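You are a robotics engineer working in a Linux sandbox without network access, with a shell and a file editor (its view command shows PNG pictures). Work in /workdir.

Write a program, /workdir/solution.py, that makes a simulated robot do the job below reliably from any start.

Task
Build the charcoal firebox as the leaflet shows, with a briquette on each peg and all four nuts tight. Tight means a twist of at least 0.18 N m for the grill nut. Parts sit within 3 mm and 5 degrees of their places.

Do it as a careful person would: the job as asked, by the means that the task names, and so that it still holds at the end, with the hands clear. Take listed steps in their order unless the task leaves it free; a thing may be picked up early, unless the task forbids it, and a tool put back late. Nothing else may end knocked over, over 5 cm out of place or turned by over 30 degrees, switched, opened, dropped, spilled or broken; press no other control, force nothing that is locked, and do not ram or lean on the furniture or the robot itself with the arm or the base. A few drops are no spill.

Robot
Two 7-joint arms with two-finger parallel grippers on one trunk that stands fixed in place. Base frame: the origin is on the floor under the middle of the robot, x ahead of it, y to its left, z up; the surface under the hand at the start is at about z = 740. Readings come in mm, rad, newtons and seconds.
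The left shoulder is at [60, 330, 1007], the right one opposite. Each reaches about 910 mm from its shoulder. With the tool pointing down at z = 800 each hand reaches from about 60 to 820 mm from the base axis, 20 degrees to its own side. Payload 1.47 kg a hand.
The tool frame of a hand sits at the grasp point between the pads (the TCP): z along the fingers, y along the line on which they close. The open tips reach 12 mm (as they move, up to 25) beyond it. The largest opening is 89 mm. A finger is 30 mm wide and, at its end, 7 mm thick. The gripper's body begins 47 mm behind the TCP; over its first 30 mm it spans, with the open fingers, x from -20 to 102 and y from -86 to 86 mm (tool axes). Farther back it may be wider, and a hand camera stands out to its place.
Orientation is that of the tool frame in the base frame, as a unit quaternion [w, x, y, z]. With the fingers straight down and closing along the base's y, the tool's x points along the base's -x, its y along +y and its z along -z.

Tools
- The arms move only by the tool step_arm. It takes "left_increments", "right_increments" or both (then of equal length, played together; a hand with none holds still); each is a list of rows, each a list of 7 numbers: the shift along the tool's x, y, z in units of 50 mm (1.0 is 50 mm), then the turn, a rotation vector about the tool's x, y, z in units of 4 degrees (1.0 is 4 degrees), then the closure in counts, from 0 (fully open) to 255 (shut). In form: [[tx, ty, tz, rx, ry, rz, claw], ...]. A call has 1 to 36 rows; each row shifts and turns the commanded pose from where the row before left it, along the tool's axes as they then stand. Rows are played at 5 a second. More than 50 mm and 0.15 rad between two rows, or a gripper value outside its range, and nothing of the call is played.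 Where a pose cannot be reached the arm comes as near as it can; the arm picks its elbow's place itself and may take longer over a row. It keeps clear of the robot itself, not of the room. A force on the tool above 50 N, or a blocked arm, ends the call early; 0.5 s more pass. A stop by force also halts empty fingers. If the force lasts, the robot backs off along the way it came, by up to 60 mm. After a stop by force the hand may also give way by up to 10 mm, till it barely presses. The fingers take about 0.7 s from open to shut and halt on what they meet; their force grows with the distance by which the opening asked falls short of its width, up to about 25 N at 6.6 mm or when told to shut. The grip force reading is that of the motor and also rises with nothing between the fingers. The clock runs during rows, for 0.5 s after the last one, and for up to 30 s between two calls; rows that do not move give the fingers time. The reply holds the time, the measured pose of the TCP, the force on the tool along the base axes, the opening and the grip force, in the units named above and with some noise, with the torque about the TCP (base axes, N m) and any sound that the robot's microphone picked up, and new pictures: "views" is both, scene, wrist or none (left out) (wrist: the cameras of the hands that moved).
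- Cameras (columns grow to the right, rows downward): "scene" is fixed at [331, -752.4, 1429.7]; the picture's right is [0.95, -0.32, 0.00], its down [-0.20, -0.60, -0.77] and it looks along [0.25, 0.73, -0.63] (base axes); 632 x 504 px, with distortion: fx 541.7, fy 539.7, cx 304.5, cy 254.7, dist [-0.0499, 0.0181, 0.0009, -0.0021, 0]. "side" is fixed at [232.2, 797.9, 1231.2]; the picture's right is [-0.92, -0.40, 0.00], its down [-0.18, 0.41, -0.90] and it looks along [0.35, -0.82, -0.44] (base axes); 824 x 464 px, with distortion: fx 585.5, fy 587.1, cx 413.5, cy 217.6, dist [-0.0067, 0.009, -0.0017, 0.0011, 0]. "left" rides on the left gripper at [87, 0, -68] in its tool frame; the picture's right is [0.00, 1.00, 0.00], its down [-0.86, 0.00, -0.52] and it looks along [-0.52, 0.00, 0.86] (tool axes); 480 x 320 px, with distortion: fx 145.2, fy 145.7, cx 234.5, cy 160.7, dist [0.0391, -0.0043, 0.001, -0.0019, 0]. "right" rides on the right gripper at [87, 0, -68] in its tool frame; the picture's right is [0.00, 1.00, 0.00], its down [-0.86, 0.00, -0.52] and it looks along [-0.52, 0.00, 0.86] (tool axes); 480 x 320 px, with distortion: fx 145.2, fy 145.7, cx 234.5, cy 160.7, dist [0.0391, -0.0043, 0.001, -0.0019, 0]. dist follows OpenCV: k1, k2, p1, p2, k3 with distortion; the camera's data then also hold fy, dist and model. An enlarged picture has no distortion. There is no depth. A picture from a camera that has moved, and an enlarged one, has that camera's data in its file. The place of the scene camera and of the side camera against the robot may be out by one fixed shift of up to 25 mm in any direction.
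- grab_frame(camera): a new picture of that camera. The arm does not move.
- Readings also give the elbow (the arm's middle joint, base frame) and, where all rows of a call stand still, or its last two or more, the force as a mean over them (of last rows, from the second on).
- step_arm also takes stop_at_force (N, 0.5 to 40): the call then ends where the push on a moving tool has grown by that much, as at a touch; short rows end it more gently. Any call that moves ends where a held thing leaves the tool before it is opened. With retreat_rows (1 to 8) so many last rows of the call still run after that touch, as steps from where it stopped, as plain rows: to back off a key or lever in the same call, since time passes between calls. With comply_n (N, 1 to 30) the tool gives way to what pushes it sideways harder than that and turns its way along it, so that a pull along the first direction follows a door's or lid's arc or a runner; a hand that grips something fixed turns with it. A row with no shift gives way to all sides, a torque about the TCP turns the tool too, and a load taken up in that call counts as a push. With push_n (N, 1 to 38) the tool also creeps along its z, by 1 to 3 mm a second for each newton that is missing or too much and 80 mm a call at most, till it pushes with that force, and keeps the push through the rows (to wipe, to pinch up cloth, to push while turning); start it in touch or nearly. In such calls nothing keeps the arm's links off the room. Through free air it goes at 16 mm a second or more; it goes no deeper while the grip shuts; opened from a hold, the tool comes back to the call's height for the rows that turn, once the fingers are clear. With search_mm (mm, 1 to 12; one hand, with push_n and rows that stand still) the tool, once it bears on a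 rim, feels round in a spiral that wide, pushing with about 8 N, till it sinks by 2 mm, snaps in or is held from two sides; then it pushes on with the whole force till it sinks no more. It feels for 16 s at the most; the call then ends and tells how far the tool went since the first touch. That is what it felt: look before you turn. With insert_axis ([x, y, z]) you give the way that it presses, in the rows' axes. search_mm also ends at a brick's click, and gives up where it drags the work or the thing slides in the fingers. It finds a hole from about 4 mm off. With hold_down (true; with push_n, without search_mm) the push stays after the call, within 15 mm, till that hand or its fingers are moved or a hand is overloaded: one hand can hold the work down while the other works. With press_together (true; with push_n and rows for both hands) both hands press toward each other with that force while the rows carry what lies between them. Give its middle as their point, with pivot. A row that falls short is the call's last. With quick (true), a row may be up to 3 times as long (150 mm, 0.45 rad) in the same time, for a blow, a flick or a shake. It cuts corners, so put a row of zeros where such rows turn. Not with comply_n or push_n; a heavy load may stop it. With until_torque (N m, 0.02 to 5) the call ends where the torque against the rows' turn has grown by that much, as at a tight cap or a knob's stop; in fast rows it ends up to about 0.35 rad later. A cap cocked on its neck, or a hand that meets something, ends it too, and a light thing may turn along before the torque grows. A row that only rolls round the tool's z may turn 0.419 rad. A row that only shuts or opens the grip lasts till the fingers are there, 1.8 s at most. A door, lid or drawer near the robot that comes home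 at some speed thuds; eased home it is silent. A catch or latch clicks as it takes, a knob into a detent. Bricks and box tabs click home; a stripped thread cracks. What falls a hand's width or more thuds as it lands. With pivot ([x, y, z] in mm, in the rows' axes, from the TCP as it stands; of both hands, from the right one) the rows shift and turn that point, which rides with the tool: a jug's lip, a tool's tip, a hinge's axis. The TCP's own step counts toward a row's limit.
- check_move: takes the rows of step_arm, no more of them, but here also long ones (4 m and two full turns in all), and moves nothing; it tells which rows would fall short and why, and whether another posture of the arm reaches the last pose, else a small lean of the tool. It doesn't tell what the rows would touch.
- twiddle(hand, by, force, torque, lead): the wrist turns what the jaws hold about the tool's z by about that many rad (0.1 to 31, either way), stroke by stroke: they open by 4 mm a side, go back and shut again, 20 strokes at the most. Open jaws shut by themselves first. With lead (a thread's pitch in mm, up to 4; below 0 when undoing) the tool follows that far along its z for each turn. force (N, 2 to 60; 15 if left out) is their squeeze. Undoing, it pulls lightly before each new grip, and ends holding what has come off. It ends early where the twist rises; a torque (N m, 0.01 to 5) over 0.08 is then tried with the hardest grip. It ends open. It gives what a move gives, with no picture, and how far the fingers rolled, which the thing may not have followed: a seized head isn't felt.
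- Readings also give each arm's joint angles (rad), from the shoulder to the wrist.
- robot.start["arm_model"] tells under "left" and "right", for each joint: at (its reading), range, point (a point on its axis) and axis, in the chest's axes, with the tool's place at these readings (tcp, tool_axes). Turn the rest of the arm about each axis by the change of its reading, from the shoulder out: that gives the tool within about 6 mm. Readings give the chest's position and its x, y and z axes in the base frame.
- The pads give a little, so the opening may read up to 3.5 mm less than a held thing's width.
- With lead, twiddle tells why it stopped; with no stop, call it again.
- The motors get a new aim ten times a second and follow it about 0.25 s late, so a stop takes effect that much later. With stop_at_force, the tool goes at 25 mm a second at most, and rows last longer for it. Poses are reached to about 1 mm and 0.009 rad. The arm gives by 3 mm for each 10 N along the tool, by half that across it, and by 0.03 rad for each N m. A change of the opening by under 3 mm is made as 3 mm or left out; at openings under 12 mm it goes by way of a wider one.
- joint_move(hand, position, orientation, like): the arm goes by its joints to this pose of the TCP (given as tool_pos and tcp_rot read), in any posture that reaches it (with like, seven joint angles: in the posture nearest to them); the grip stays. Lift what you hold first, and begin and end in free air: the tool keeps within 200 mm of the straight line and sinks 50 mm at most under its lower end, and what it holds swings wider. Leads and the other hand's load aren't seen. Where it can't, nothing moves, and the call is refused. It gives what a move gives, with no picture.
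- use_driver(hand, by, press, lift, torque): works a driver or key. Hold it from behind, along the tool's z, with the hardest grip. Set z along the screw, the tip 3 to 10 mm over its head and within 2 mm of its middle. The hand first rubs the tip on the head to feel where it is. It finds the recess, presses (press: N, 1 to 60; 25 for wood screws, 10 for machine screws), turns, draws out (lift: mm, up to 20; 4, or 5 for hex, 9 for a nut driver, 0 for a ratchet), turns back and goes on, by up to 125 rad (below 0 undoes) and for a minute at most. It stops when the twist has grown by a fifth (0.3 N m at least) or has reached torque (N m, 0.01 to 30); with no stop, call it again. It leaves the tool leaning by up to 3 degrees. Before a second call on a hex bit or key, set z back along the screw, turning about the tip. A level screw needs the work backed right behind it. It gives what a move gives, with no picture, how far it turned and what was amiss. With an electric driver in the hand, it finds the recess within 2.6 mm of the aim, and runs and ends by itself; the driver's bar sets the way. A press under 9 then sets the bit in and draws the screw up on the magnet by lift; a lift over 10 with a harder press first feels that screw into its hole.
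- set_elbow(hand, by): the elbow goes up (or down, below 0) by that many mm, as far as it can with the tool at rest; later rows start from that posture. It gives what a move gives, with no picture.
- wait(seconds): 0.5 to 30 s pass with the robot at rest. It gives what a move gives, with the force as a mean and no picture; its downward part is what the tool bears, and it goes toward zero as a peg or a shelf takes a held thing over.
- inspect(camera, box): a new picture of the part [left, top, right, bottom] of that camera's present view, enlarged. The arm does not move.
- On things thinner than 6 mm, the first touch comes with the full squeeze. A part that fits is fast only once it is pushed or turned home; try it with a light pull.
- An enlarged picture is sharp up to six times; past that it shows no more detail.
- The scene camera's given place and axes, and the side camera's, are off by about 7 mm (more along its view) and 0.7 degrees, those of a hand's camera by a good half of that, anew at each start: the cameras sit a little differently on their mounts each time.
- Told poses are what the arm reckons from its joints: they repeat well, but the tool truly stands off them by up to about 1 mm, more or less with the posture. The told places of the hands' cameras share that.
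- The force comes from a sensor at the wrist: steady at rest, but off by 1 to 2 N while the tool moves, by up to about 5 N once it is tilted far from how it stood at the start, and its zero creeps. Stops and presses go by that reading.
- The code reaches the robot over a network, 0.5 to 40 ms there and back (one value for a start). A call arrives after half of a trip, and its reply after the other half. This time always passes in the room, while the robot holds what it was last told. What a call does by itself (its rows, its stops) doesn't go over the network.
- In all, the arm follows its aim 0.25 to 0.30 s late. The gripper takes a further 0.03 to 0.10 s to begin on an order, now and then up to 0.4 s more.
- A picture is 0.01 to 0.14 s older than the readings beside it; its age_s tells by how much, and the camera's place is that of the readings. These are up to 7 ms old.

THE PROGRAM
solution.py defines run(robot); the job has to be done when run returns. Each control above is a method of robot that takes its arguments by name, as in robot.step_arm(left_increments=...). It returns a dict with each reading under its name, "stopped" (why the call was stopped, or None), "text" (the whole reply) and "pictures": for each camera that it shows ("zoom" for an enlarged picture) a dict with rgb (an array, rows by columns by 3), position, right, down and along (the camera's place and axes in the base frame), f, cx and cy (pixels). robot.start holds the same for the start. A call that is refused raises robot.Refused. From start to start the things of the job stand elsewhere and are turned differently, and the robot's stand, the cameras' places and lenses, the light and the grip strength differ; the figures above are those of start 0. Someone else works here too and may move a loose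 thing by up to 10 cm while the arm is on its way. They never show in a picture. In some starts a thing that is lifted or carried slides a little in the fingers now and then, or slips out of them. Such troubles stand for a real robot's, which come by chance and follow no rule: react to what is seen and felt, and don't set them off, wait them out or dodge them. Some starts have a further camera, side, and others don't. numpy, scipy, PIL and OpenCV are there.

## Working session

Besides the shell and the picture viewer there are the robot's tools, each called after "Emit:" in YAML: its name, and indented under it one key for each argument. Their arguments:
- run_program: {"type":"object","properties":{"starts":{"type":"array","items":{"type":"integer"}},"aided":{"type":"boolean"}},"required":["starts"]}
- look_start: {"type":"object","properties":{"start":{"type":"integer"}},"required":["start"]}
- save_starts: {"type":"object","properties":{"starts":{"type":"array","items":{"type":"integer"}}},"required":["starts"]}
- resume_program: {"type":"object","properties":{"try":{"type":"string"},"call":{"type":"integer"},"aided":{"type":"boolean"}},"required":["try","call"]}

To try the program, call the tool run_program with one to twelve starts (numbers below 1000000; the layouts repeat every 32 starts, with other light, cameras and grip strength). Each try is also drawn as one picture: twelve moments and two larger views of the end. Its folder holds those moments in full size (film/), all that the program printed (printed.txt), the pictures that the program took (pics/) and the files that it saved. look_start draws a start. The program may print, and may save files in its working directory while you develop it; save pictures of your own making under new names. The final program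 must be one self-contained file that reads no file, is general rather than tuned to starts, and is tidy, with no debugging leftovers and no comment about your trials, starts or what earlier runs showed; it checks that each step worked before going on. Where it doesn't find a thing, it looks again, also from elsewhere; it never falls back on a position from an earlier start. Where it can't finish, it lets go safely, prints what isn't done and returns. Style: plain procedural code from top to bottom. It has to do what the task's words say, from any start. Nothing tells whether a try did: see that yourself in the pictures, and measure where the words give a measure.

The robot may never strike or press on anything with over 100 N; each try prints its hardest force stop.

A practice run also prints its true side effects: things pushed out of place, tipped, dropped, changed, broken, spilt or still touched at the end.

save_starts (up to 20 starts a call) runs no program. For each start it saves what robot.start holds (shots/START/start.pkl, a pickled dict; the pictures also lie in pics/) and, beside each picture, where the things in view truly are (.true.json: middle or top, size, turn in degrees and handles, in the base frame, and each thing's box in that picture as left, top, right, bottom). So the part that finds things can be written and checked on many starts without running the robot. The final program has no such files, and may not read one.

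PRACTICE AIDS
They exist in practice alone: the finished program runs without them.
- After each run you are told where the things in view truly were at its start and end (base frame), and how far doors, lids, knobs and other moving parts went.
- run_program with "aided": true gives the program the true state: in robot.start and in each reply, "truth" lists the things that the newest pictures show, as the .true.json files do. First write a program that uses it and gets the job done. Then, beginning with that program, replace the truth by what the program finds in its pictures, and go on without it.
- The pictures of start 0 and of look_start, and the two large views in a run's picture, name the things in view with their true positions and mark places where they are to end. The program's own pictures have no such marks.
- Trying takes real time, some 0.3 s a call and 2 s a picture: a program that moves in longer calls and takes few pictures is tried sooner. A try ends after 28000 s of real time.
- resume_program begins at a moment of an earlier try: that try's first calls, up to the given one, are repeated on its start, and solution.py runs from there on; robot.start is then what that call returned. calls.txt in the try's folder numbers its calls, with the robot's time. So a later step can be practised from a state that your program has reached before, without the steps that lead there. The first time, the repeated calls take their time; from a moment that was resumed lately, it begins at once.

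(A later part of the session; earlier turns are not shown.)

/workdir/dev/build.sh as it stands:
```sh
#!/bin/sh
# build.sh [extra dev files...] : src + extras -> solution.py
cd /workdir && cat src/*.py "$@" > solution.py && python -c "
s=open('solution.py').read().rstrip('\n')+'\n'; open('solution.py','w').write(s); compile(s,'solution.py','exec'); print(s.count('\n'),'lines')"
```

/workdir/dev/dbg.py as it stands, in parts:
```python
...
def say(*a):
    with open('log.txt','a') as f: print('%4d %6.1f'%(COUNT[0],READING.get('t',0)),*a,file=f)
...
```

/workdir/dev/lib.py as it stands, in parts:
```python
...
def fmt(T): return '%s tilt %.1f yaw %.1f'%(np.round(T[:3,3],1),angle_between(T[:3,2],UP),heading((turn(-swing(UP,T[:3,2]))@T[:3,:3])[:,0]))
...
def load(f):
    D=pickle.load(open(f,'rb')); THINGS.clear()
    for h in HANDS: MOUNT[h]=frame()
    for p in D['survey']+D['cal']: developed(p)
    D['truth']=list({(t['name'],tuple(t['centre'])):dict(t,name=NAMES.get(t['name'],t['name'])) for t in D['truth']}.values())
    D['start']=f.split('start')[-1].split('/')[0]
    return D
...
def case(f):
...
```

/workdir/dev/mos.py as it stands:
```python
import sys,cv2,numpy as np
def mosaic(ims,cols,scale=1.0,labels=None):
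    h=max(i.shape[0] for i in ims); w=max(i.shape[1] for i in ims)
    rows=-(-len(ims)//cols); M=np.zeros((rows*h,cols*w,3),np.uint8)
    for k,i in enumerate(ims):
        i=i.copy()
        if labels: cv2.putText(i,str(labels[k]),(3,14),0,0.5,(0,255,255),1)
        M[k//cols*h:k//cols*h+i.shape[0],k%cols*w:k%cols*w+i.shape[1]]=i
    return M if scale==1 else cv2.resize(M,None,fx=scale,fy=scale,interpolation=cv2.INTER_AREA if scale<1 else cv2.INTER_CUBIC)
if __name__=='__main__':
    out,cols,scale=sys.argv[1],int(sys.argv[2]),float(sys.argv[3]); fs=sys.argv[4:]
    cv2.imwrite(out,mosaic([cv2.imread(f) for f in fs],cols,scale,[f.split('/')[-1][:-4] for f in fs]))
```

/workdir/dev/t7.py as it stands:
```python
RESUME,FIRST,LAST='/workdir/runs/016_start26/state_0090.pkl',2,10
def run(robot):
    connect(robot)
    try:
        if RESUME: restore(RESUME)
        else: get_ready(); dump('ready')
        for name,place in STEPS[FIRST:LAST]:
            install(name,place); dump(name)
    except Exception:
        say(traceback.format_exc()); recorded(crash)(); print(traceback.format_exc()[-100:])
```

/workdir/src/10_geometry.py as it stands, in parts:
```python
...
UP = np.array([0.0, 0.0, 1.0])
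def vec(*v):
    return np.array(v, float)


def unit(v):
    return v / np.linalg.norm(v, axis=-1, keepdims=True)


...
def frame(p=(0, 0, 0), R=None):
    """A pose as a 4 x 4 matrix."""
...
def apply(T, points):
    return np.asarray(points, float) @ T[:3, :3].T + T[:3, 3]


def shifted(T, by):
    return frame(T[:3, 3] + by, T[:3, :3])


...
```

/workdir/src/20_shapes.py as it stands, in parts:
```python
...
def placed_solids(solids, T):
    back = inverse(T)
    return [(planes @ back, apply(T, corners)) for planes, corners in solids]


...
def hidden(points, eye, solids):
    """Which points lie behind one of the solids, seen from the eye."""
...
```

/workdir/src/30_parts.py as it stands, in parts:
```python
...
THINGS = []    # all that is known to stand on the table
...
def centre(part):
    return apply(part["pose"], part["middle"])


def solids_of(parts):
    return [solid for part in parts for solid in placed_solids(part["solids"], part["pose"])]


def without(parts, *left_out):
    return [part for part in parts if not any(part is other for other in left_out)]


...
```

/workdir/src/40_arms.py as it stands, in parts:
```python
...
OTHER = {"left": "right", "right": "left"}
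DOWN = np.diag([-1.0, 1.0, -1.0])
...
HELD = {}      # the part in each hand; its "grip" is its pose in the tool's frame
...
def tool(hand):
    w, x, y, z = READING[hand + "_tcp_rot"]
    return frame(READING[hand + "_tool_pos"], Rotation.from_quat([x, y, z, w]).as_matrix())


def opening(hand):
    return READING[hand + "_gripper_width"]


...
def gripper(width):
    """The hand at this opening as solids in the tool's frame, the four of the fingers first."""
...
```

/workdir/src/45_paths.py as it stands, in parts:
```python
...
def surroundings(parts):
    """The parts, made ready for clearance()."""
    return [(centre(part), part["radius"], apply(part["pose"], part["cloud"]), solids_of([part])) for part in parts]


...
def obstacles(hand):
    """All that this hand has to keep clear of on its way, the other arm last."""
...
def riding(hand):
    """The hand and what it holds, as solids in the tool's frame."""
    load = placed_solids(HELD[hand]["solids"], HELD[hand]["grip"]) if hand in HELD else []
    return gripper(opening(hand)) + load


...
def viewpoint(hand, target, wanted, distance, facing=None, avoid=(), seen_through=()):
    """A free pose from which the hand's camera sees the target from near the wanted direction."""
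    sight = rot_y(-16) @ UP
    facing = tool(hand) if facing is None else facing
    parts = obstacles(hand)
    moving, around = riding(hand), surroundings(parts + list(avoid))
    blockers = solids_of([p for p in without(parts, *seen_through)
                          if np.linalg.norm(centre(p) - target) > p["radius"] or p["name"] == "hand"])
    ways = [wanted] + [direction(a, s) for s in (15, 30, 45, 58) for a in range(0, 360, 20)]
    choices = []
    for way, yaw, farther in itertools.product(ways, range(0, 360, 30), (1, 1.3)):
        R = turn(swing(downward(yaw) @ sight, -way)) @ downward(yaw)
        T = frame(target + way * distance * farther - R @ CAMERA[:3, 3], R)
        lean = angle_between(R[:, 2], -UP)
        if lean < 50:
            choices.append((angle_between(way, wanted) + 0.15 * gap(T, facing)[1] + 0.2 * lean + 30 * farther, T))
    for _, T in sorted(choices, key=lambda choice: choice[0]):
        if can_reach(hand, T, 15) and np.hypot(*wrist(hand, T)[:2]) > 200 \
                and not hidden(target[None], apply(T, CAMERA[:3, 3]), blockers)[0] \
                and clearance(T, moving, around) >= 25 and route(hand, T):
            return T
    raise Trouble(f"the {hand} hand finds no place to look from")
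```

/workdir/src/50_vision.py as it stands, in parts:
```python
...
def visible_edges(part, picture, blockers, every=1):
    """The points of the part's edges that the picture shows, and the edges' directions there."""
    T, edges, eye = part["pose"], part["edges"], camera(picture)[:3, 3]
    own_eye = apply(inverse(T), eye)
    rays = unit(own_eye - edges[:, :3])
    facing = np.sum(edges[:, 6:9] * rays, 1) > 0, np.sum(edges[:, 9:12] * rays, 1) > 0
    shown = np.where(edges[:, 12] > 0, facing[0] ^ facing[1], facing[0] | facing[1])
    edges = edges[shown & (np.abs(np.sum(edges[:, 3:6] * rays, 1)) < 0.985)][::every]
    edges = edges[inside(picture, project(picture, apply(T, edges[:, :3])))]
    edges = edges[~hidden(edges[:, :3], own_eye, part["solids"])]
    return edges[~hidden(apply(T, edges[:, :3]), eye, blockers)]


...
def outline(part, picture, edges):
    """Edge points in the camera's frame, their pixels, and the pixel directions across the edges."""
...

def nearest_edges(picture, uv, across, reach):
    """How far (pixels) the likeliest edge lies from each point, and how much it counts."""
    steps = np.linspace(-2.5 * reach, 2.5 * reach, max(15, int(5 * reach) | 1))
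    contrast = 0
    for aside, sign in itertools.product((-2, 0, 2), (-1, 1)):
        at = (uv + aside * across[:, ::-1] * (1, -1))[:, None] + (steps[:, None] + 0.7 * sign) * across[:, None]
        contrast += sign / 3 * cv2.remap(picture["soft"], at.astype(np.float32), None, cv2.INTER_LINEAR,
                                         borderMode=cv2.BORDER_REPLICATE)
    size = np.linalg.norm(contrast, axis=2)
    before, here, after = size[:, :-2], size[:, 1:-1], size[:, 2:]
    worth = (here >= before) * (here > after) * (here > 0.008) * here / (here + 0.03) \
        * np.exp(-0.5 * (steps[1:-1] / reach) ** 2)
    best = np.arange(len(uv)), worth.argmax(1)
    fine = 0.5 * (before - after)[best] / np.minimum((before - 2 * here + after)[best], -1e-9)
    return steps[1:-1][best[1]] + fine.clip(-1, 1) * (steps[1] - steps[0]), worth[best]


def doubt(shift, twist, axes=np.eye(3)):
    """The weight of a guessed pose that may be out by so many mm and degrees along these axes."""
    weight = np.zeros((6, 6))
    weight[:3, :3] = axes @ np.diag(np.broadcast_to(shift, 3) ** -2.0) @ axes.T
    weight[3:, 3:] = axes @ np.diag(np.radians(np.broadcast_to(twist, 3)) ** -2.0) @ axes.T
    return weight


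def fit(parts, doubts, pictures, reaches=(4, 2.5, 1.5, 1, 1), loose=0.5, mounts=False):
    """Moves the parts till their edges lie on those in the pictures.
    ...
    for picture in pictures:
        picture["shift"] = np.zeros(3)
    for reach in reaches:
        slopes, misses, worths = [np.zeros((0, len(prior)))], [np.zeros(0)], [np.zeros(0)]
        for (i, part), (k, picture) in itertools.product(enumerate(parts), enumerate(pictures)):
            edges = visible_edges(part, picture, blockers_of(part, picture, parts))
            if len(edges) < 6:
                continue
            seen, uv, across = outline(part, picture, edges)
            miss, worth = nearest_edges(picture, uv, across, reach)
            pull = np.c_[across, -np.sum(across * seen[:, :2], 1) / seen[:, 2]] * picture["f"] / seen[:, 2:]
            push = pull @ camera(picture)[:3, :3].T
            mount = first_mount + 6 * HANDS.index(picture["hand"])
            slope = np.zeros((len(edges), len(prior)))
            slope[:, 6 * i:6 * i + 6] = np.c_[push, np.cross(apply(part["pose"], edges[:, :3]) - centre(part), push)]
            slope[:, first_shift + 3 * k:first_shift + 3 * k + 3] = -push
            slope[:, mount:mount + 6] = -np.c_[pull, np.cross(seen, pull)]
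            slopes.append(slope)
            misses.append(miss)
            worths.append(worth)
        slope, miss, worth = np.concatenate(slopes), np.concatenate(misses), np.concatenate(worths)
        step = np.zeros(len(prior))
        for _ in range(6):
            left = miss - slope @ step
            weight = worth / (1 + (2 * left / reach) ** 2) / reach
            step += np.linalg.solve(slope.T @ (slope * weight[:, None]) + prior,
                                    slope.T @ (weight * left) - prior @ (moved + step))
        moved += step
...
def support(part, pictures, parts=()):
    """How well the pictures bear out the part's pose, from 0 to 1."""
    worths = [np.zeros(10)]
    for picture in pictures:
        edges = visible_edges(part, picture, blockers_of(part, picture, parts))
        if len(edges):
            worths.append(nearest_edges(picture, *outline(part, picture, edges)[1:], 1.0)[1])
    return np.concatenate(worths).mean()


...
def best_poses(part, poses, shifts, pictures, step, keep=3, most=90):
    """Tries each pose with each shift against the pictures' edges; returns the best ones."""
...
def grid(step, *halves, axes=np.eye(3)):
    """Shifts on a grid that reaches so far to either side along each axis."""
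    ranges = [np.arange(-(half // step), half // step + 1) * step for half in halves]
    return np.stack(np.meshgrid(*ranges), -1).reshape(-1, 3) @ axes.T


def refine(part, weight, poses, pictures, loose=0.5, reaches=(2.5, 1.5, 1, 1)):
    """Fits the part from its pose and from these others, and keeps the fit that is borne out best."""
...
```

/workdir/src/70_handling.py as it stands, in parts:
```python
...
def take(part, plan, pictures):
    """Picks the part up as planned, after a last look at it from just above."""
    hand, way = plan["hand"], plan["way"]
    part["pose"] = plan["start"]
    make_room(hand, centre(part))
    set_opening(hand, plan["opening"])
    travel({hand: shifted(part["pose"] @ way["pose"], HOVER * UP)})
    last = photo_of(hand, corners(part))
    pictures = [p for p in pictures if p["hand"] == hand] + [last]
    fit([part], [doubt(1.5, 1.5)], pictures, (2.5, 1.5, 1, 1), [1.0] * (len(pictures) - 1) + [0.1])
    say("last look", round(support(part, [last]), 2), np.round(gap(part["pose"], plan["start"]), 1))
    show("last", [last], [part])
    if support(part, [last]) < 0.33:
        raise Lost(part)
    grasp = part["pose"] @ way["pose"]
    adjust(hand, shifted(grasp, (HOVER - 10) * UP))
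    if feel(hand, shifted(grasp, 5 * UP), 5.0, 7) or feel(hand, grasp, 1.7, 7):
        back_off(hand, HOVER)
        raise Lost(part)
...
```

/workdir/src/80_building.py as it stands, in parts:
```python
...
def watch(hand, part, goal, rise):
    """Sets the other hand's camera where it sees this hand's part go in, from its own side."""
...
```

Emit:
resume_program:
  try: "016_start26"
  call: 90

```text
start 26: the program ran to its end; ended at 142 s after 18 calls; force stops 0; side effects: fb coal0 is still touched; picture: runs/020_start26/film.png
truly, at the start (base frame, mm): cast iron hearth middle [520.0, 149.0, 755.0], turned -90.0 degrees; corner post middle [580.0, 305.0, 810.0], turned -90.0 degrees; corner post middle [642.0, 305.0, 810.0], turned -90.0 degrees; corner post middle [704.0, 305.0, 810.0], turned -90.0 degrees; corner post middle [766.0, 305.0, 810.0], turned -90.0 degrees; side panel middle [672.0, 455.0, 792.0], turned -90.0 degrees; side panel middle [720.0, 455.0, 792.0], turned -90.0 degrees; side panel middle [768.0, 455.0, 792.0], turned -90.0 degrees; front panel middle [621.0, 455.0, 792.0], turned -90.0 degrees; draft slide middle [398.0, 517.0, 744.0], turned -54.0 degrees; ash pan middle [537.0, -5.0, 756.0], turned -90.0 degrees; fire grate middle [537.0, -126.0, 766.0], turned -90.0 degrees; hex briquette middle [526.0, -208.0, 768.0], turned -143.0 degrees; hex briquette middle [686.0, -170.0, 768.0], turned 168.0 degrees; hex briquette middle [631.0, -166.0, 768.0], turned 89.0 degrees; hex briquette middle [731.0, -275.0, 760.0], turned -131.0 degrees
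truly, at the end (base frame, mm): cast iron hearth middle [520.0, 149.0, 755.0], turned -90.0 degrees; corner post middle [580.0, 305.0, 810.0], turned -90.0 degrees; corner post middle [642.0, 305.0, 810.0], turned -90.0 degrees; corner post middle [704.0, 305.0, 810.0], turned -90.0 degrees; corner post middle [766.0, 305.0, 810.0], turned -90.0 degrees; side panel middle [672.0, 455.0, 792.0], turned -90.0 degrees; side panel middle [720.0, 455.0, 792.0], turned -90.0 degrees; side panel middle [768.0, 455.0, 792.0], turned -90.0 degrees; front panel middle [621.0, 455.0, 792.0], turned -90.0 degrees; draft slide middle [398.0, 517.0, 744.0], turned -54.0 degrees; ash pan middle [521.0, 149.0, 774.0], turned -90.0 degrees; fire grate middle [520.0, 150.0, 793.0], turned -90.0 degrees; hex briquette middle [544.0, 125.0, 853.0], turned -90.0 degrees; hex briquette middle [686.0, -170.0, 768.0], turned 168.0 degrees; hex briquette middle [631.0, -166.0, 768.0], turned 89.0 degrees; hex briquette middle [731.0, -275.0, 760.0], turned -131.0 degrees
d} hand finds no place to look from")
<run_path>.Trouble: the left hand finds no place to look from
```

```bash
cd /workdir; grep -v "adjust\|feel .* None\|refine" runs/020_start26/log.txt | sed 's/stopped in row.*tool got/STOP/' | cut -c1-200
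```

```text
  94  125.0 refit briquette [0.63, 0.63] [-0.6  0.3  0.3] [ 526.2 -207.2  746.7] tilt 0.2 yaw 37.8
  94  125.0 plan briquette right 0.8 47.0 [ 526.1 -207.1  792.2] tilt 0.2 yaw -172.2 [545.2 124.5 831.1] tilt 0.1 yaw -120.2
  97  128.6 last look 0.35 [0.5 0.1]
 104  136.3 shut 32.9 33
 107  139.0 grip [-0.2 -0.5 -0.1] [-0.7  0.3  0.3]
 108  141.6 Traceback (most recent call last):
  File "solution.py", line 1521, in run
    install(name,place); dump(name)
    ~~~~~~~^^^^^^^^^^^^
  File "solution.py", line 1420, in install
    put_in(plan["hand"], place, plan["goal"])
    ~~~~~~^^^^^^^^^^^^^^^^^^^^^^^^^^^^^^^^^^^
  File "solution.py", line 1398, in put_in
    watch(hand, part, goal, rise)
    ~~~~~^^^^^^^^^^^^^^^^^^^^^^^^
  File "solution.py", line 1342, in watch
    travel({other: viewpoint(other, target, direction(azimuth, 55), 330, avoid=working, seen_through=built() + [part])})
                   ~~~~~~~~~^^^^^^^^^^^^^^^^^^^^^^^^^^^^^^^^^^^^^^^^^^^^^^^^^^^^^^^^^^^^^^^^^^^^^^^^^^^^^^^^^^^^^^^^^^
  File "solution.py", line 585, in viewpoint
    raise Trouble(f"the {hand} hand finds no place to look from")
<run_path>.Trouble: the left hand finds no place to look from

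 108  141.6 STATE crash
```

```bash
cd /workdir/dev; cat > c3.py <<'E'
from lib import *
import collections
case(glob.glob('../runs/020_start26/case_*crash*')[0])
C=collections.Counter()
for n in ('can_reach','hidden','clearance','route'):
    def w(f,n=n):
        def g(*a,**k):
            r=f(*a,**k); C[n, (r>=25) if n=='clearance' else bool(np.any(r)) if n!='route' else r is not None]+=1; return r
        return g
    import lib; setattr(lib,n,w(getattr(lib,n)))
lib.travel=lambda g: print([fmt(T@frame(R=DOWN)) for T in g.values()])
part=HELD['right']; print(fmt(part['pose']))
try: lib.watch('right',part,shifted(part['pose'],-48*UP),48)
except Trouble as e: print(e)
print(C)
print([(p['name'],hidden(vec([545,124.5,826]),vec(500,400,1000),solids_of([p]))) for p in obstacles('left') if hidden(vec([545,124.5,826]),vec(500,400,1000),solids_of([p]))])
E
python c3.py
```

```text
[543.8 124.4 832.6] tilt 0.2 yaw -30.1
the left hand finds no place to look from
Counter({('can_reach', True): 656, ('can_reach', False): 626, ('hidden', True): 588, ('clearance', np.False_): 153, ('clearance', True): 69, ('hidden', False): 36, ('route', False): 6})
[('briquette', array([ True])), ('hand', array([ True]))]
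```

```bash
cd /workdir; python - <<'E'
s=open('src/45_paths.py').read()
a=s.index('    parts = obstacles(hand)\n'); b=s.index('    ways = [wanted]')
s=s[:a]+'''    moving, around = riding(hand), surroundings(obstacles(hand) + list(avoid))
    blockers = solids_of([p for p in without(THINGS, *seen_through) if np.linalg.norm(centre(p) - target) > p["radius"]])
    blockers += placed_solids(gripper(opening(OTHER[hand])), tool(OTHER[hand]))
'''+s[b:]
open('src/45_paths.py','w').write(s)
s=open('src/70_handling.py').read()
a=s.index('    fit([part], [doubt(1.5, 1.5)], pictures'); b=s.index('    say("last look"')
s=s[:a]+'''    refine(part, doubt(1.5, 1.5), best_poses(part, [part["pose"]], grid(1.0, 4, 4, 2), [last], 1.0), pictures,
           [1.0] * (len(pictures) - 1) + [0.1])
'''+s[b:]
open('src/70_handling.py','w').write(s)
E
cd dev; python c3.py; cd ..;  dev/build.sh dev/dbg.py dev/t7.py
```

```text
[543.8 124.4 832.6] tilt 0.2 yaw -30.1
['[453.  285.1 992.1] tilt 48.1 yaw 46.7']
Counter({('clearance', np.False_): 52, ('clearance', True): 30, ('can_reach', True): 3, ('hidden', False): 3, ('can_reach', False): 2, ('route', False): 2, ('route', True): 1})
[('briquette', array([ True])), ('hand', array([ True]))]
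1523 lines
```

View /workdir/runs/020_start26/v0097_last.jpg

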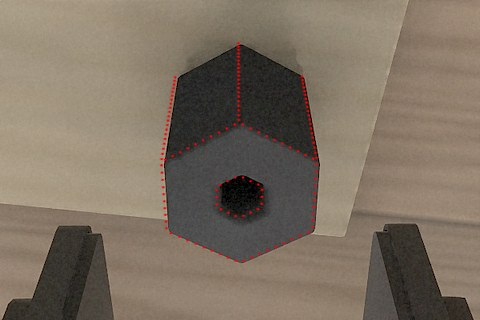

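```bash
cd /workdir; python - <<'E'
s=open('src/50_vision.py').read()
s=s.replace('''    return edges[~hidden(apply(T, edges[:, :3]), eye, blockers)]
''','''    points = apply(T, edges[:, :3])
    return edges[~hidden(points + 2.5 * unit(eye - points), eye, blockers)]
''')
s=s.replace('''def nearest_edges(''','''def grain(picture, seen):
    """By how much a close view widens the search for edges."""
    return max(1.0, picture["f"] / seen[:, 2].mean() / 2.5)


def nearest_edges(''')
s=s.replace('''            miss, worth = nearest_edges(picture, uv, across, reach)
''','''            scale = grain(picture, seen)
            miss, worth = nearest_edges(picture, uv, across, reach * scale)
''')
s=s.replace('''            slopes.append(slope)
            misses.append(miss)
''','''            slopes.append(slope / scale)
            misses.append(miss / scale)
''')
s=s.replace('''            worths.append(nearest_edges(picture, *outline(part, picture, edges)[1:], 1.0)[1])
''','''            seen, uv, across = outline(part, picture, edges)
            worths.append(nearest_edges(picture, uv, across, grain(picture, seen))[1])
''')
open('src/50_vision.py','w').write(s)
E
dev/build.sh dev/dbg.py dev/t7.py; cat > dev/lg.sh <<'E'
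#!/bin/sh
# lg.sh run [extra exclude pattern]
grep -v "adjust\|feel .* None\|refine${2:+\\|$2}" /workdir/runs/$1*/log.txt | sed 's/stopped in row.*tool got/STOP/; s/array//g; s/  */ /g' | cut -c1-${W:-200}
E
chmod +x dev/lg.sh
```

```text
1531 lines
```

Emit:
resume_program:
  try: "016_start26"
  call: 90

```text
start 26: the program ran to its end; ended at 416 s after 239 calls; force stops 0; side effects: none; picture: runs/021_start26/film.png
truly, at the start (base frame, mm): cast iron hearth middle [520.0, 149.0, 755.0], turned -90.0 degrees; corner post middle [580.0, 305.0, 810.0], turned -90.0 degrees; corner post middle [642.0, 305.0, 810.0], turned -90.0 degrees; corner post middle [704.0, 305.0, 810.0], turned -90.0 degrees; corner post middle [766.0, 305.0, 810.0], turned -90.0 degrees; side panel middle [672.0, 455.0, 792.0], turned -90.0 degrees; side panel middle [720.0, 455.0, 792.0], turned -90.0 degrees; side panel middle [768.0, 455.0, 792.0], turned -90.0 degrees; front panel middle [621.0, 455.0, 792.0], turned -90.0 degrees; draft slide middle [398.0, 517.0, 744.0], turned -54.0 degrees; ash pan middle [537.0, -5.0, 756.0], turned -90.0 degrees; fire grate middle [537.0, -126.0, 766.0], turned -90.0 degrees; hex briquette middle [526.0, -208.0, 768.0], turned -143.0 degrees; hex briquette middle [686.0, -170.0, 768.0], turned 168.0 degrees; hex briquette middle [631.0, -166.0, 768.0], turned 89.0 degrees; hex briquette middle [731.0, -275.0, 760.0], turned -131.0 degrees
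truly, at the end (base frame, mm): cast iron hearth middle [520.0, 149.0, 755.0], turned -90.0 degrees; corner post middle [579.0, 89.0, 812.0], turned -90.0 degrees; corner post middle [581.0, 209.0, 812.0], turned -91.0 degrees; corner post middle [460.0, 89.0, 812.0], turned -90.0 degrees; corner post middle [461.0, 210.0, 812.0], turned -90.0 degrees; side panel middle [672.0, 455.0, 792.0], turned -90.0 degrees; side panel middle [720.0, 455.0, 792.0], turned -90.0 degrees; side panel middle [768.0, 455.0, 792.0], turned -90.0 degrees; front panel middle [621.0, 455.0, 792.0], turned -90.0 degrees; draft slide middle [398.0, 517.0, 744.0], turned -54.0 degrees; ash pan middle [521.0, 149.0, 774.0], turned -90.0 degrees; fire grate middle [520.0, 150.0, 793.0], turned -90.0 degrees; hex briquette middle [546.0, 125.0, 806.0], turned -89.0 degrees; hex briquette middle [495.0, 124.0, 806.0], turned 151.0 degrees; hex briquette middle [545.0, 175.0, 806.0], turned 150.0 degrees; hex briquette middle [496.0, 175.0, 806.0], turned -150.0 degrees
```

```bash
cd /workdir; dev/lg.sh 021
```

```text
 94 125.0 refit briquette [0.7, 0.7] [-0.4 -0. 0.3] [ 526.4 -207.5 746.7] tilt 0.1 yaw 37.7
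 94 125.0 plan briquette right 0.8 47.0 [ 526.3 -207.5 792.2] tilt 0.1 yaw -172.3 [545.2 124.5 831.1] tilt 0.1 yaw -120.2
 97 128.7 last look 0.67 [0.9 0.1]
 105 137.2 shut 32.9 33
 108 139.9 grip [ 0. -0.2 0.4] [ 0.4 -0. 0.3]
 112 144.9 grip [-0.1 -0.2 -0.3] [-0.5 -0.1 -0.1]
 112 144.9 build [1.31 0.07] [0.64, 0.68, 0.55] [0.3 0.4 0.5] [([-0.5, 0.1, 0.1])]
 116 152.6 short 0.2
 120 154.7 build [0.22 0.1 ] [0.65, 0.51] [0.1 0.6 0.9] [([-0.9, 1.8, 0.1])]
 120 154.7 STATE briquette
 124 160.4 refit briquette [0.71, 0.71] [-0.1 0.2 0.8] [ 631.6 -165.4 747.3] tilt 0.1 yaw 28.9
 124 160.4 plan briquette right 6.0 47.0 [ 628.8 -165.3 792.5] tilt 10.1 yaw 178.9 [544.3 172.3 832.1] tilt 9.9 yaw -120.3
 127 163.7 last look 0.71 [0.8 0.1]
 131 168.8 shut 32.9 33
 134 171.5 grip [-0.3 -0.5 -0.6] [-0.4 -0.4 0.3]
 139 184.2 grip [ 0.2 0.2 -0.2] [-0. 0.1 -0.3]
 139 184.2 build [0.11 0.12] [0.68, 0.62, 0.54] [0.1 0.1 0.5] [([-0.7, -0. , 0.2])]
 144 192.7 short 0.5
 148 194.8 build [0.26 0.05] [0.65, 0.5] [-0. 0.2 0.6] [([-1. , -0.1, -0.4])]
 148 194.8 STATE briquette
 152 200.8 refit briquette [0.71, 0.71] [0.3 0.6 0.9] [ 686.8 -169.3 747.5] tilt 0.2 yaw -11.9
 152 200.8 plan briquette right 1.6 47.0 [ 686.6 -169.3 793. ] tilt 0.2 yaw -161.9 [495.7 124.8 832.3] tilt 0.2 yaw 179.8
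 155 204.0 last look 0.67 [0.9 0.2]
 159 209.5 shut 32.9 33
 162 212.2 grip [-0.8 -0.3 0.8] [-0.2 0. 0. ]
 166 217.7 grip [ 0.5 0. -0.1] [-0.1 0.1 -0. ]
 166 217.7 build [0.59 0.14] [0.67, 0.71, 0.49] [0.7 0.8 0.3] [([-0.4, 0.2, -0. ])]
 174 228.4 short -0.5
 178 230.9 build [0.34 0.05] [0.64, 0.57] [0.5 0.7 0.7] [([-0.1, -0.6, -0.6])]
 178 230.9 STATE briquette
 182 237.8 refit briquette [0.69, 0.69] [-0.1 0.3 0.4] [ 731.8 -274.5 739.6] tilt 0.2 yaw 48.5
 182 237.8 plan briquette right 14.4 47.0 [ 731.7 -274.6 785.1] tilt 0.2 yaw -161.5 [495.6 175.1 832.7] tilt 0.0 yaw 179.8
 185 241.5 last look 0.66 [0.9 0.2]
 192 249.3 shut 32.9 33
 195 252.0 grip [-0.3 0. -0.1] [0. 0.6 0. ]
 199 257.4 grip [ 0.2 -0.8 -0.4] [-0.4 -0.4 0.2]
 199 257.4 build [0.95 0.04] [0.67, 0.7, 0.54] [0.5 1.7 0.9] [([-0.4, 0.3, -0.1])]
 204 265.8 short -0.7
 208 267.9 build [1.31 0.06] [0.64, 0.56] [0.5 0.7 0.2] [([-0.6, 0.7, -0.5])]
 208 267.9 STATE briquette
 213 279.4 refit post [0.73] [-0.3 -0.3 0.9] [579.9 305.2 750.5] tilt 0.0 yaw -89.9
 213 279.4 plan post left 0.8 32.0 [579.8 305.2 849.5] tilt 0.0 yaw -179.9 [580.2 89.8 851.7] tilt 0.1 yaw 179.8
 216 282.6 last look 0.66 [0.4 0. ]
 224 290.9 shut 18.1 18
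 227 293.6 grip [ 0.6 -0.3 0.5] [ 0.4 0.5 -0. ]
 231 299.6 grip [ 0.2 0.5 -0.6] [-0.1 -0. -0. ]
 231 299.6 build [1. 0.05] [0.64, 0.71] [-0.9 0.1 -0.7] []
 235 307.4 short -0.1
 239 309.9 build [0.4 0.04] [0.64, 0.75] [-0.5 0.1 -0.3] [([ 0.3, -0.4, -0. ])]
 239 309.9 STATE post
 243 314.8 refit post [0.75] [-0.5 0.1 0.6] [641.8 305.6 750.5] tilt 0.1 yaw -89.9
 243 314.8 plan post left 0.5 32.0 [641.8 305.8 849.5] tilt 0.1 yaw -179.9 [580.4 209.2 851.3] tilt 0.0 yaw 179.8
 246 317.9 last look 0.68 [0.7 0. ]
 254 326.3 shut 18.1 18
 257 329.0 grip [-0.5 0.1 0.3] [-0. -0.3 -0. ]
 261 332.1 grip [ 0.5 -0.1 -0.1] [-0.2 -0.1 -0.1]
 261 332.1 build [0.5 0.06] [0.62, 0.73] [-0.4 0.1 -0.6] []
 264 339.2 short -0.4
 268 341.3 build [0.81 0.06] [0.6, 0.74] [-0.3 -0.1 -0.3] [([-0.3, 0.2, 0.1])]
 268 341.3 STATE post
 272 346.1 refit post [0.75] [-0.5 -0.9 0.9] [703.8 304.6 750.8] tilt 0.0 yaw -90.0
 272 346.1 plan post left 1.0 32.0 [703.8 304.7 849.8] tilt 0.0 yaw -180.0 [459.8 89.2 851.1] tilt 0.1 yaw 179.7
 275 349.2 last look 0.69 [0.7 0. ]
 280 355.7 shut 18.1 18
 283 358.4 grip [ 0.1 -0.3 0.2] [ 0.3 -0.4 -0.1]
 286 368.3 off goal right [406.8 -85.4 949.8] tilt 46.7 yaw 136.5 [408.1 -87.3 947.9] tilt 46.4 yaw 136.2 [-1.618, 0.826, 1.923, 2.765, -0.454, 0.225, 1.421] []
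 289 369.3 grip [ 0.1 0.2 -0. ] [-0. 0.1 0. ]
 289 369.3 build [0.45 0.04] [0.68, 0.71] [-0.8 -0.2 -1.2] []
 295 379.0 feel left STOP [0.9 0.1 2.4] [-0.1 0.4 0.1]
 295 379.0 short 0.0
 299 381.1 build [0.85 0.11] [0.66, 0.68] [-0. 0.2 -1.3] [([-0. , 0.4, -0.1])]
 299 381.1 STATE post
 303 386.4 refit post [0.73] [-0.9 -0.9 0.7] [765.6 304.7 750.5] tilt 0.1 yaw -90.0
 303 386.4 plan post left 4.6 32.0 [764.1 304.9 849.4] tilt 8.0 yaw -180.0 [459.1 210.1 850.9] tilt 8.1 yaw 179.8
 306 389.3 last look 0.63 [0.6 0. ]
 313 396.9 shut 18.1 18
 316 399.6 grip [-0.4 -0.4 0.1] [0.3 0.2 0. ]
 320 404.5 grip [ 0.4 0.4 -0.4] [-0.1 -0.2 -0.1]
 320 404.5 build [0.78 0.07] [0.63, 0.7] [-0.4 -0.5 -0.6] []
 325 413.5 feel left STOP [ 1. -0.1 1.8] [-0.6 0.3 0.6]
 325 413.5 short 0.2
 329 415.6 build [0.31 0.04] [0.61, 0.68] [-0.1 -0.2 -0.8] [([ 0. , 0.5, -0. ])]
 329 415.6 STATE post
```

```bash
cd /workdir; cat > dev/go.sh <<'E'
#!/bin/sh
# go.sh run call first last : build a test that resumes there
cd /workdir; d=$(ls -d runs/$1*); f=$(printf "%s/state_%04d.pkl" /workdir/$d $2)
sed -i "1s#.*#RESUME,FIRST,LAST='$f',$3,$4#" dev/t7.py; dev/build.sh dev/dbg.py dev/t7.py
E
chmod +x dev/go.sh; dev/go.sh 021 329 10 14
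```

```text
1531 lines
```

Emit:
resume_program:
  try: "021_start26"
  call: 329

```text
start 26: the program ran to its end; ended at 593 s after 126 calls; force stops 0; side effects: none; picture: runs/022_start26/film.png
truly, at the start (base frame, mm): cast iron hearth middle [520.0, 149.0, 755.0], turned -90.0 degrees; corner post middle [580.0, 305.0, 810.0], turned -90.0 degrees; corner post middle [642.0, 305.0, 810.0], turned -90.0 degrees; corner post middle [704.0, 305.0, 810.0], turned -90.0 degrees; corner post middle [766.0, 305.0, 810.0], turned -90.0 degrees; side panel middle [672.0, 455.0, 792.0], turned -90.0 degrees; side panel middle [720.0, 455.0, 792.0], turned -90.0 degrees; side panel middle [768.0, 455.0, 792.0], turned -90.0 degrees; front panel middle [621.0, 455.0, 792.0], turned -90.0 degrees; draft slide middle [398.0, 517.0, 744.0], turned -54.0 degrees; ash pan middle [537.0, -5.0, 756.0], turned -90.0 degrees; fire grate middle [537.0, -126.0, 766.0], turned -90.0 degrees; hex briquette middle [526.0, -208.0, 768.0], turned -143.0 degrees; hex briquette middle [686.0, -170.0, 768.0], turned 168.0 degrees; hex briquette middle [631.0, -166.0, 768.0], turned 89.0 degrees; hex briquette middle [731.0, -275.0, 760.0], turned -131.0 degrees
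truly, at the end (base frame, mm): cast iron hearth middle [520.0, 149.0, 755.0], turned -90.0 degrees; corner post middle [580.0, 88.0, 812.0], turned -90.0 degrees; corner post middle [581.0, 209.0, 812.0], turned -90.0 degrees; corner post middle [459.0, 89.0, 812.0], turned -89.0 degrees; corner post middle [460.0, 210.0, 812.0], turned -91.0 degrees; side panel middle [580.0, 148.0, 810.0], turned 90.0 degrees; side panel middle [520.0, 88.0, 810.0], turned 180.0 degrees; side panel middle [521.0, 209.0, 810.0], turned 180.0 degrees; front panel middle [457.0, 150.0, 810.0], turned -90.0 degrees; draft slide middle [398.0, 517.0, 744.0], turned -54.0 degrees; ash pan middle [521.0, 149.0, 774.0], turned -90.0 degrees; fire grate middle [520.0, 150.0, 793.0], turned -90.0 degrees; hex briquette middle [546.0, 125.0, 806.0], turned -89.0 degrees; hex briquette middle [495.0, 124.0, 806.0], turned 151.0 degrees; hex briquette middle [545.0, 175.0, 806.0], turned 150.0 degrees; hex briquette middle [496.0, 175.0, 806.0], turned -150.0 degrees
```

```bash
cd /workdir; dev/lg.sh 022
```

```text
 333 422.4 refit side panel [0.7] [ 0.1 -0.5 0.7] [672.8 455.1 748.6] tilt 1.8 yaw -90.0
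 333 422.4 plan side panel left 4.9 18 [670. 455.1 837. ] tilt 1.8 yaw -90.0 [580.2 149.2 854.8] tilt 0.1 yaw 89.8
 336 424.6 last look 0.62 [0.4 0. ]
 344 433.2 shut 1.9 2
 347 435.9 grip [ 0.3 0. -0.2] [ 0.1 -0.1 -0.1]
 351 445.0 grip [ 0.6 -0.1 -0.5] [ 0.1 -0.1 -0.1]
 351 445.0 build [0.87 0.11] [0.51, 0.73, 0.71, 0.77] [ 0.3 -0.6 -0.4] [([-0.3, -0.7, 0.3]), ([-1.7, 0.4, 0.3])]
 358 458.2 short 0.6
 362 460.7 build [0.67 0.04] [0.58, 0.79] [ 0.3 -0.7 -1.1] [([-0.4, 0.1, 0.3])]
 362 460.7 STATE side panel
 366 470.4 refit side panel [0.65] [ 0.1 -0.8 0.8] [720.8 455. 748.6] tilt 1.8 yaw -90.0
 366 470.4 plan side panel left 3.6 18 [718.1 454.7 837. ] tilt 1.8 yaw -90.0 [520. 89.1 854.4] tilt 0.1 yaw 179.7
 369 473.0 last look 0.64 [0.4 0.1]
 374 479.1 shut 1.9 2
 377 481.8 grip [ 1. 0.1 -0. ] [-0.1 0.1 -0.1]
 382 492.7 grip [ 0.6 -0.3 -0.7] [ 0.1 -0.1 0. ]
 382 492.7 build [1.23 0.17] [0.59, 0.57, 0.64, 0.75] [-0.2 0.8 -1.1] [([-0.1, -0.6, -0.3]), ([-0.8, 0. , -0.2])]
 390 506.3 short -0.1
 394 508.4 build [0.61 0.24] [0.54, 0.82] [ 0.4 -0.6 -0.3] [([ 0.7, 0. , -0.2])]
 394 508.4 STATE side panel
 398 515.4 refit side panel [0.69] [ 0.1 -0.9 0.9] [768.8 454.8 748.8] tilt 1.8 yaw -90.0
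 398 515.4 plan side panel left 15.9 18 [766. 453.2 837. ] tilt 8.1 yaw -89.9 [519.5 209.2 854.5] tilt 8.0 yaw 179.8
 401 518.2 last look 0.69 [0.2 0.1]
 405 523.4 shut 1.9 2
 408 526.0 grip [ 1.1 -0.2 0. ] [-0. -0.4 0. ]
 412 531.1 grip [ 0.3 0.2 -0.4] [-0.1 0.8 -0.1]
 412 531.1 build [1.06 0.02] [0.56, 0.7, 0.66, 0.74] [-0.2 0.6 -0.7] [([-1. , 0.3, 0.2]), ([-0.2, 0.3, 0.1])]
 420 545.1 short 0.4
 424 547.6 build [0.76 0.09] [0.56, 0.77] [0.9 0.6 0.1] [([ 0.4, -0.2, -0.4])]
 424 547.6 STATE side panel
 428 553.7 refit front panel [0.64] [-0.8 -0.4 0.4] [625. 455.2 748.2] tilt 2.0 yaw -89.9
 428 553.7 plan front panel left 5.5 18 [622. 455.2 836.6] tilt 2.0 yaw 90.1 [461.1 150. 855.1] tilt 0.1 yaw 89.8
 431 556.9 last look 0.68 [0.2 0.1]
 435 562.3 shut 1.9 2
 438 565.0 grip [-0.5 -0.2 0. ] [ 0.1 -0. 0. ]
 443 576.1 grip [ 0.6 0.1 -0.4] [-0. -0.1 -0.1]
 443 576.1 build [0.85 0.17] [0.54, 0.76, 0.72, 0.63] [0.1 0. 0.2] [([ 0.5, 0.4, -0.2]), ([0.3, 0.1, 0.1])]
 451 590.5 feel left STOP [-0.2 -0.2 1.8] [-0.5 -0.1 0.6]
 451 590.5 short -0.0
 455 592.6 build [0.24 0.13] [0.51, 0.68] [ 0.3 0.4 -0.3] [([-1.1, -1. , -0.2])]
 455 592.6 STATE front panel
```

```bash
cd /workdir; ls runs | tail -3
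cd dev; cat > c4.py <<'E'
from lib import *
D=pickle.load(open('../runs/022_start26/state_0455.pkl','rb'))
for t in D['THINGS']:
    if 'place' not in t: print(t['name'],fmt(t['pose']),np.round(centre(t),1))
E
python c4.py; cd ..; python dev/mos.py pics/a.png 1 1.0 runs/022_start26/v0443_build.jpg runs/022_start26/v0455_build.jpg
```

```text
020_start26
021_start26
022_start26
leaflet [  0.   0. 740.] tilt 0.0 yaw 0.0 [938. 122. 870.]
cloth [  0.   0. 740.] tilt 0.0 yaw 0.0 [608.6 694.8 777.5]
hearth [520.2 149.9 740.2] tilt 0.0 yaw -90.3 [520.2 149.9 755.2]
rack [635.  410.5 739.7] tilt 0.0 yaw -89.9 [635.  410.5 751.7]
grill [690.6 -44.3 760.4] tilt 0.2 yaw 90.1 [690.6 -44.3 762.9]
board [635.4 -99.5 739.6] tilt 0.0 yaw -90.0 [635.4 -99.5 749.6]
slide [419.  533.1 739. ] tilt 65.6 yaw -53.7 [398.  517.6 742. ]
nut [375.9 326.4 741.8] tilt 4.9 yaw -0.3 [376.4 326.5 747.8]
nut [597.  601.4 741.9] tilt 1.5 yaw -0.4 [597.1 601.2 747.9]
nut [530.8 434.  749.3] tilt 1.6 yaw -1.0 [531.  434.1 755.3]
nut [524.8 539.8 760.4] tilt 83.7 yaw -160.6 [522.6 545.4 761. ]
```

View /workdir/pics/a.png

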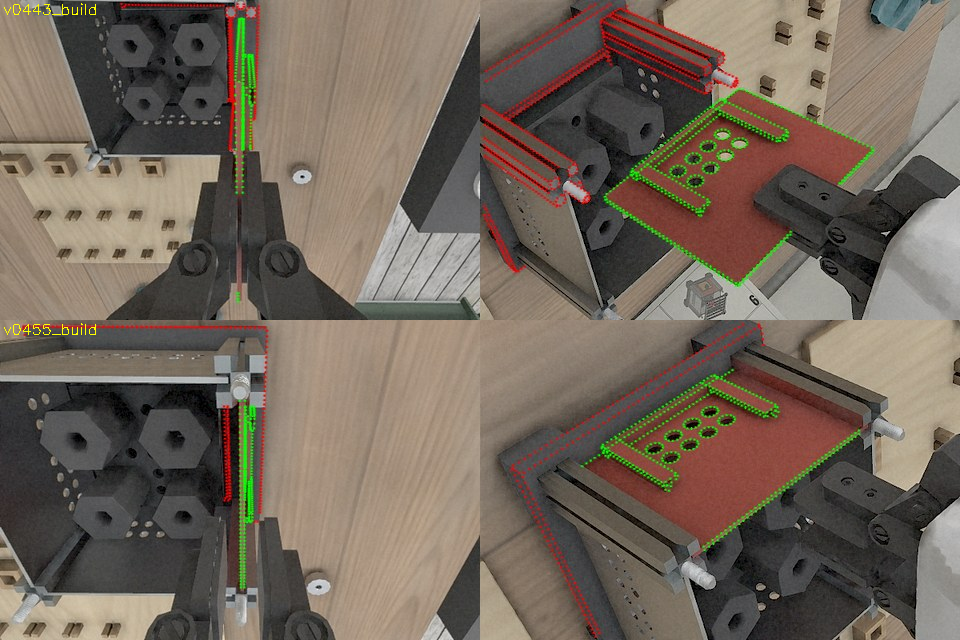

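```bash
cd /workdir/dev; cat > l1.py <<'E'
from lib import *
for s in range(32):
    T={}
    for f in glob.glob('../shots/%d/pics/*.true.json'%s):
        d=json.load(open(f)); d=d if isinstance(d,list) else d.get('things',d)
        for t in d: T[t['name'],tuple(t['centre'])]=t
    g=lambda n:[t for (k,_),t in T.items() if n in k]
    f=lambda t:'(%d,%d,%d y%d t%d)'%(*t['centre'],t['yaw'],t.get('tilt',0))
    print(s,'H',*map(f,g('hearth')),'pan',*['(%d,%d)'%tuple(t['centre'][:2]) for t in g('pan')],'post',*['(%d,%d)'%tuple(t['centre'][:2]) for t in sorted(g('post'),key=lambda t:t['centre'][0])[-1:]],'sl',*map(f,g('slide')),'br',*[f(t) for t in g('briq') if t.get('tilt',0)>5 or t['centre'][0]>790])
E
python l1.py
```

```text
0 H (638,14,755 y178 t0) pan (672,305) (720,305) (767,305) (621,305) (501,-136) post (766,155) sl (417,290,744 y28 t65) br
1 H (592,101,755 y-100 t0) pan (671,405) (719,405) (767,405) (621,405) (521,-54) post (766,255) sl (505,329,752 y28 t65) br (783,-185,764 y-7 t19) (803,-302,760 y116 t0)
2 H (646,56,755 y93 t0) pan (669,364) (717,366) (765,367) (618,362) (476,-81) post (768,217) sl (604,473,747 y-147 t77) br
3 H (626,120,755 y-83 t0) pan (672,405) (720,405) (768,405) (621,405) (520,-41) post (766,255) sl (540,349,752 y-65 t65) br (699,-311,764 y178 t16)
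4 H (594,-30,755 y-94 t0) pan (672,255) (720,255) (768,255) (621,255) (483,-190) post (766,105) sl (545,206,752 y79 t65) br (606,-467,756 y170 t90)
5 H (627,71,755 y-86 t0) pan (667,349) (715,348) (763,346) (617,350) (541,-94) post (758,197) sl (487,471,744 y-13 t65) br (706,-359,765 y154 t20)
6 H (581,64,755 y-80 t0) pan (672,355) (720,355) (768,355) (621,355) (499,-89) post (766,205) sl (485,482,744 y-104 t65) br (667,-363,764 y0 t14)
7 H (683,-27,755 y-167 t0) pan (722,255) (770,255) (818,255) (671,255) (587,-205) post (816,105) sl (613,286,757 y-98 t90) br (822,-467,763 y-138 t14)
8 H (591,126,755 y-92 t0) pan (682,401) (730,401) (778,401) (629,401) (547,-50) post (774,251) sl (396,422,744 y-96 t65) br (798,-203,765 y-123 t20)
9 H (572,-57,755 y-95 t0) pan (679,260) (727,260) (775,260) (628,260) (541,-207) post (773,110) sl (564,362,747 y87 t77) br (532,-486,756 y4 t90)
10 H (606,11,755 y-108 t0) pan (672,305) (720,305) (767,305) (621,305) (537,-155) post (766,155) sl (586,422,747 y-87 t77) br (807,-284,764 y-20 t15)
11 H (582,184,755 y-91 t0) pan (671,455) (719,455) (767,455) (621,455) (494,4) post (766,305) sl (592,603,744 y-43 t65) br (473,-227,765 y52 t20) (805,-171,764 y96 t13)
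12 H (574,61,755 y-99 t0) pan (689,344) (737,345) (785,345) (639,344) (526,-102) post (784,195) sl (518,317,752 y-74 t65) br (448,-332,756 y-90 t90)
13 H (675,123,755 y-172 t0) pan (671,405) (719,405) (767,405) (621,405) (504,-36) post (766,255) sl (561,381,757 y-64 t90) br (504,-300,765 y-104 t21) (589,-301,764 y26 t17)
14 H (662,-35,755 y-100 t0) pan (722,255) (770,255) (818,255) (671,255) (538,-202) post (816,105) sl (618,255,773 y-90 t2) br (547,-479,756 y-2 t90)
15 H (682,0,755 y-85 t0) pan (722,305) (770,305) (817,305) (671,305) (558,-144) post (816,155) sl (568,338,752 y-179 t65) br
16 H (662,-60,755 y-92 t0) pan (672,255) (720,255) (768,255) (621,255) (534,-228) post (766,105) sl (352,262,744 y-132 t65) br
17 H (624,-46,755 y-79 t0) pan (681,271) (729,273) (777,275) (631,270) (532,-247) post (781,125) sl (569,287,757 y-151 t90) br (698,-456,765 y-5 t19)
18 H (592,16,755 y-94 t0) pan (672,305) (720,305) (767,305) (621,305) (510,-199) post (766,155) sl (478,465,744 y-82 t65) br (802,-333,764 y-176 t17) (762,-413,764 y84 t16)
19 H (573,121,755 y169 t0) pan (722,405) (770,405) (818,405) (671,405) (572,-38) post (816,255) sl (537,403,752 y-178 t65) br (852,-234,760 y-4 t0)
20 H (609,-27,755 y-97 t0) pan (672,255) (720,255) (768,255) (621,255) (538,-178) post (766,105) sl (527,374,747 y139 t77) br (741,-455,756 y-179 t90)
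21 H (673,109,755 y164 t0) pan (729,401) (777,402) (825,403) (679,400) (587,-55) post (826,253) sl (610,423,757 y-66 t90) br (857,-246,764 y-138 t15)
22 H (710,118,755 y-177 t0) pan (729,414) (777,413) (825,412) (678,415) (549,-36) post (819,262) sl (454,478,744 y177 t65) br (850,-300,764 y-96 t18)
23 H (680,12,755 y-80 t0) pan (722,305) (770,305) (817,305) (671,305) (587,-172) post (816,155) sl (495,289,744 y-38 t65) br (509,-392,756 y-88 t90) (810,-341,768 y-127 t0)
24 H (597,59,755 y-82 t0) pan (722,355) (770,355) (818,355) (671,355) (565,-98) post (816,205) sl (565,332,752 y-171 t65) br (576,-354,765 y-57 t19) (643,-363,763 y-6 t15)
25 H (615,48,755 y-176 t0) pan (671,355) (719,355) (767,355) (621,355) (507,-103) post (766,205) sl (465,406,747 y-151 t77) br (798,-370,760 y94 t0)
26 H (520,149,755 y-90 t0) pan (672,455) (720,455) (768,455) (621,455) (537,-5) post (766,305) sl (398,517,744 y-54 t65) br
27 H (533,-46,755 y176 t0) pan (672,255) (720,255) (768,255) (621,255) (492,-195) post (766,105) sl (566,368,746 y42 t62) br (497,-477,756 y161 t90) (631,-463,765 y125 t18) (876,-415,760 y113 t0)
28 H (696,-2,755 y-88 t0) pan (722,305) (770,305) (817,305) (671,305) (587,-155) post (816,155) sl (641,456,744 y-25 t65) br (868,-305,756 y-63 t90)
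29 H (613,69,755 y-94 t0) pan (671,355) (719,355) (767,355) (621,355) (520,-86) post (766,205) sl (450,335,744 y-108 t65) br (607,-363,765 y-74 t17) (818,-348,756 y-96 t90)
30 H (542,74,755 y169 t0) pan (671,355) (719,355) (767,355) (621,355) (480,-95) post (766,205) sl (422,435,744 y-36 t65) br
31 H (502,40,755 y-87 t0) pan (671,355) (719,355) (767,355) (621,355) (537,-105) post (766,205) sl (569,483,744 y178 t65) br (799,-354,764 y-113 t17) (803,-259,760 y115 t0)
```

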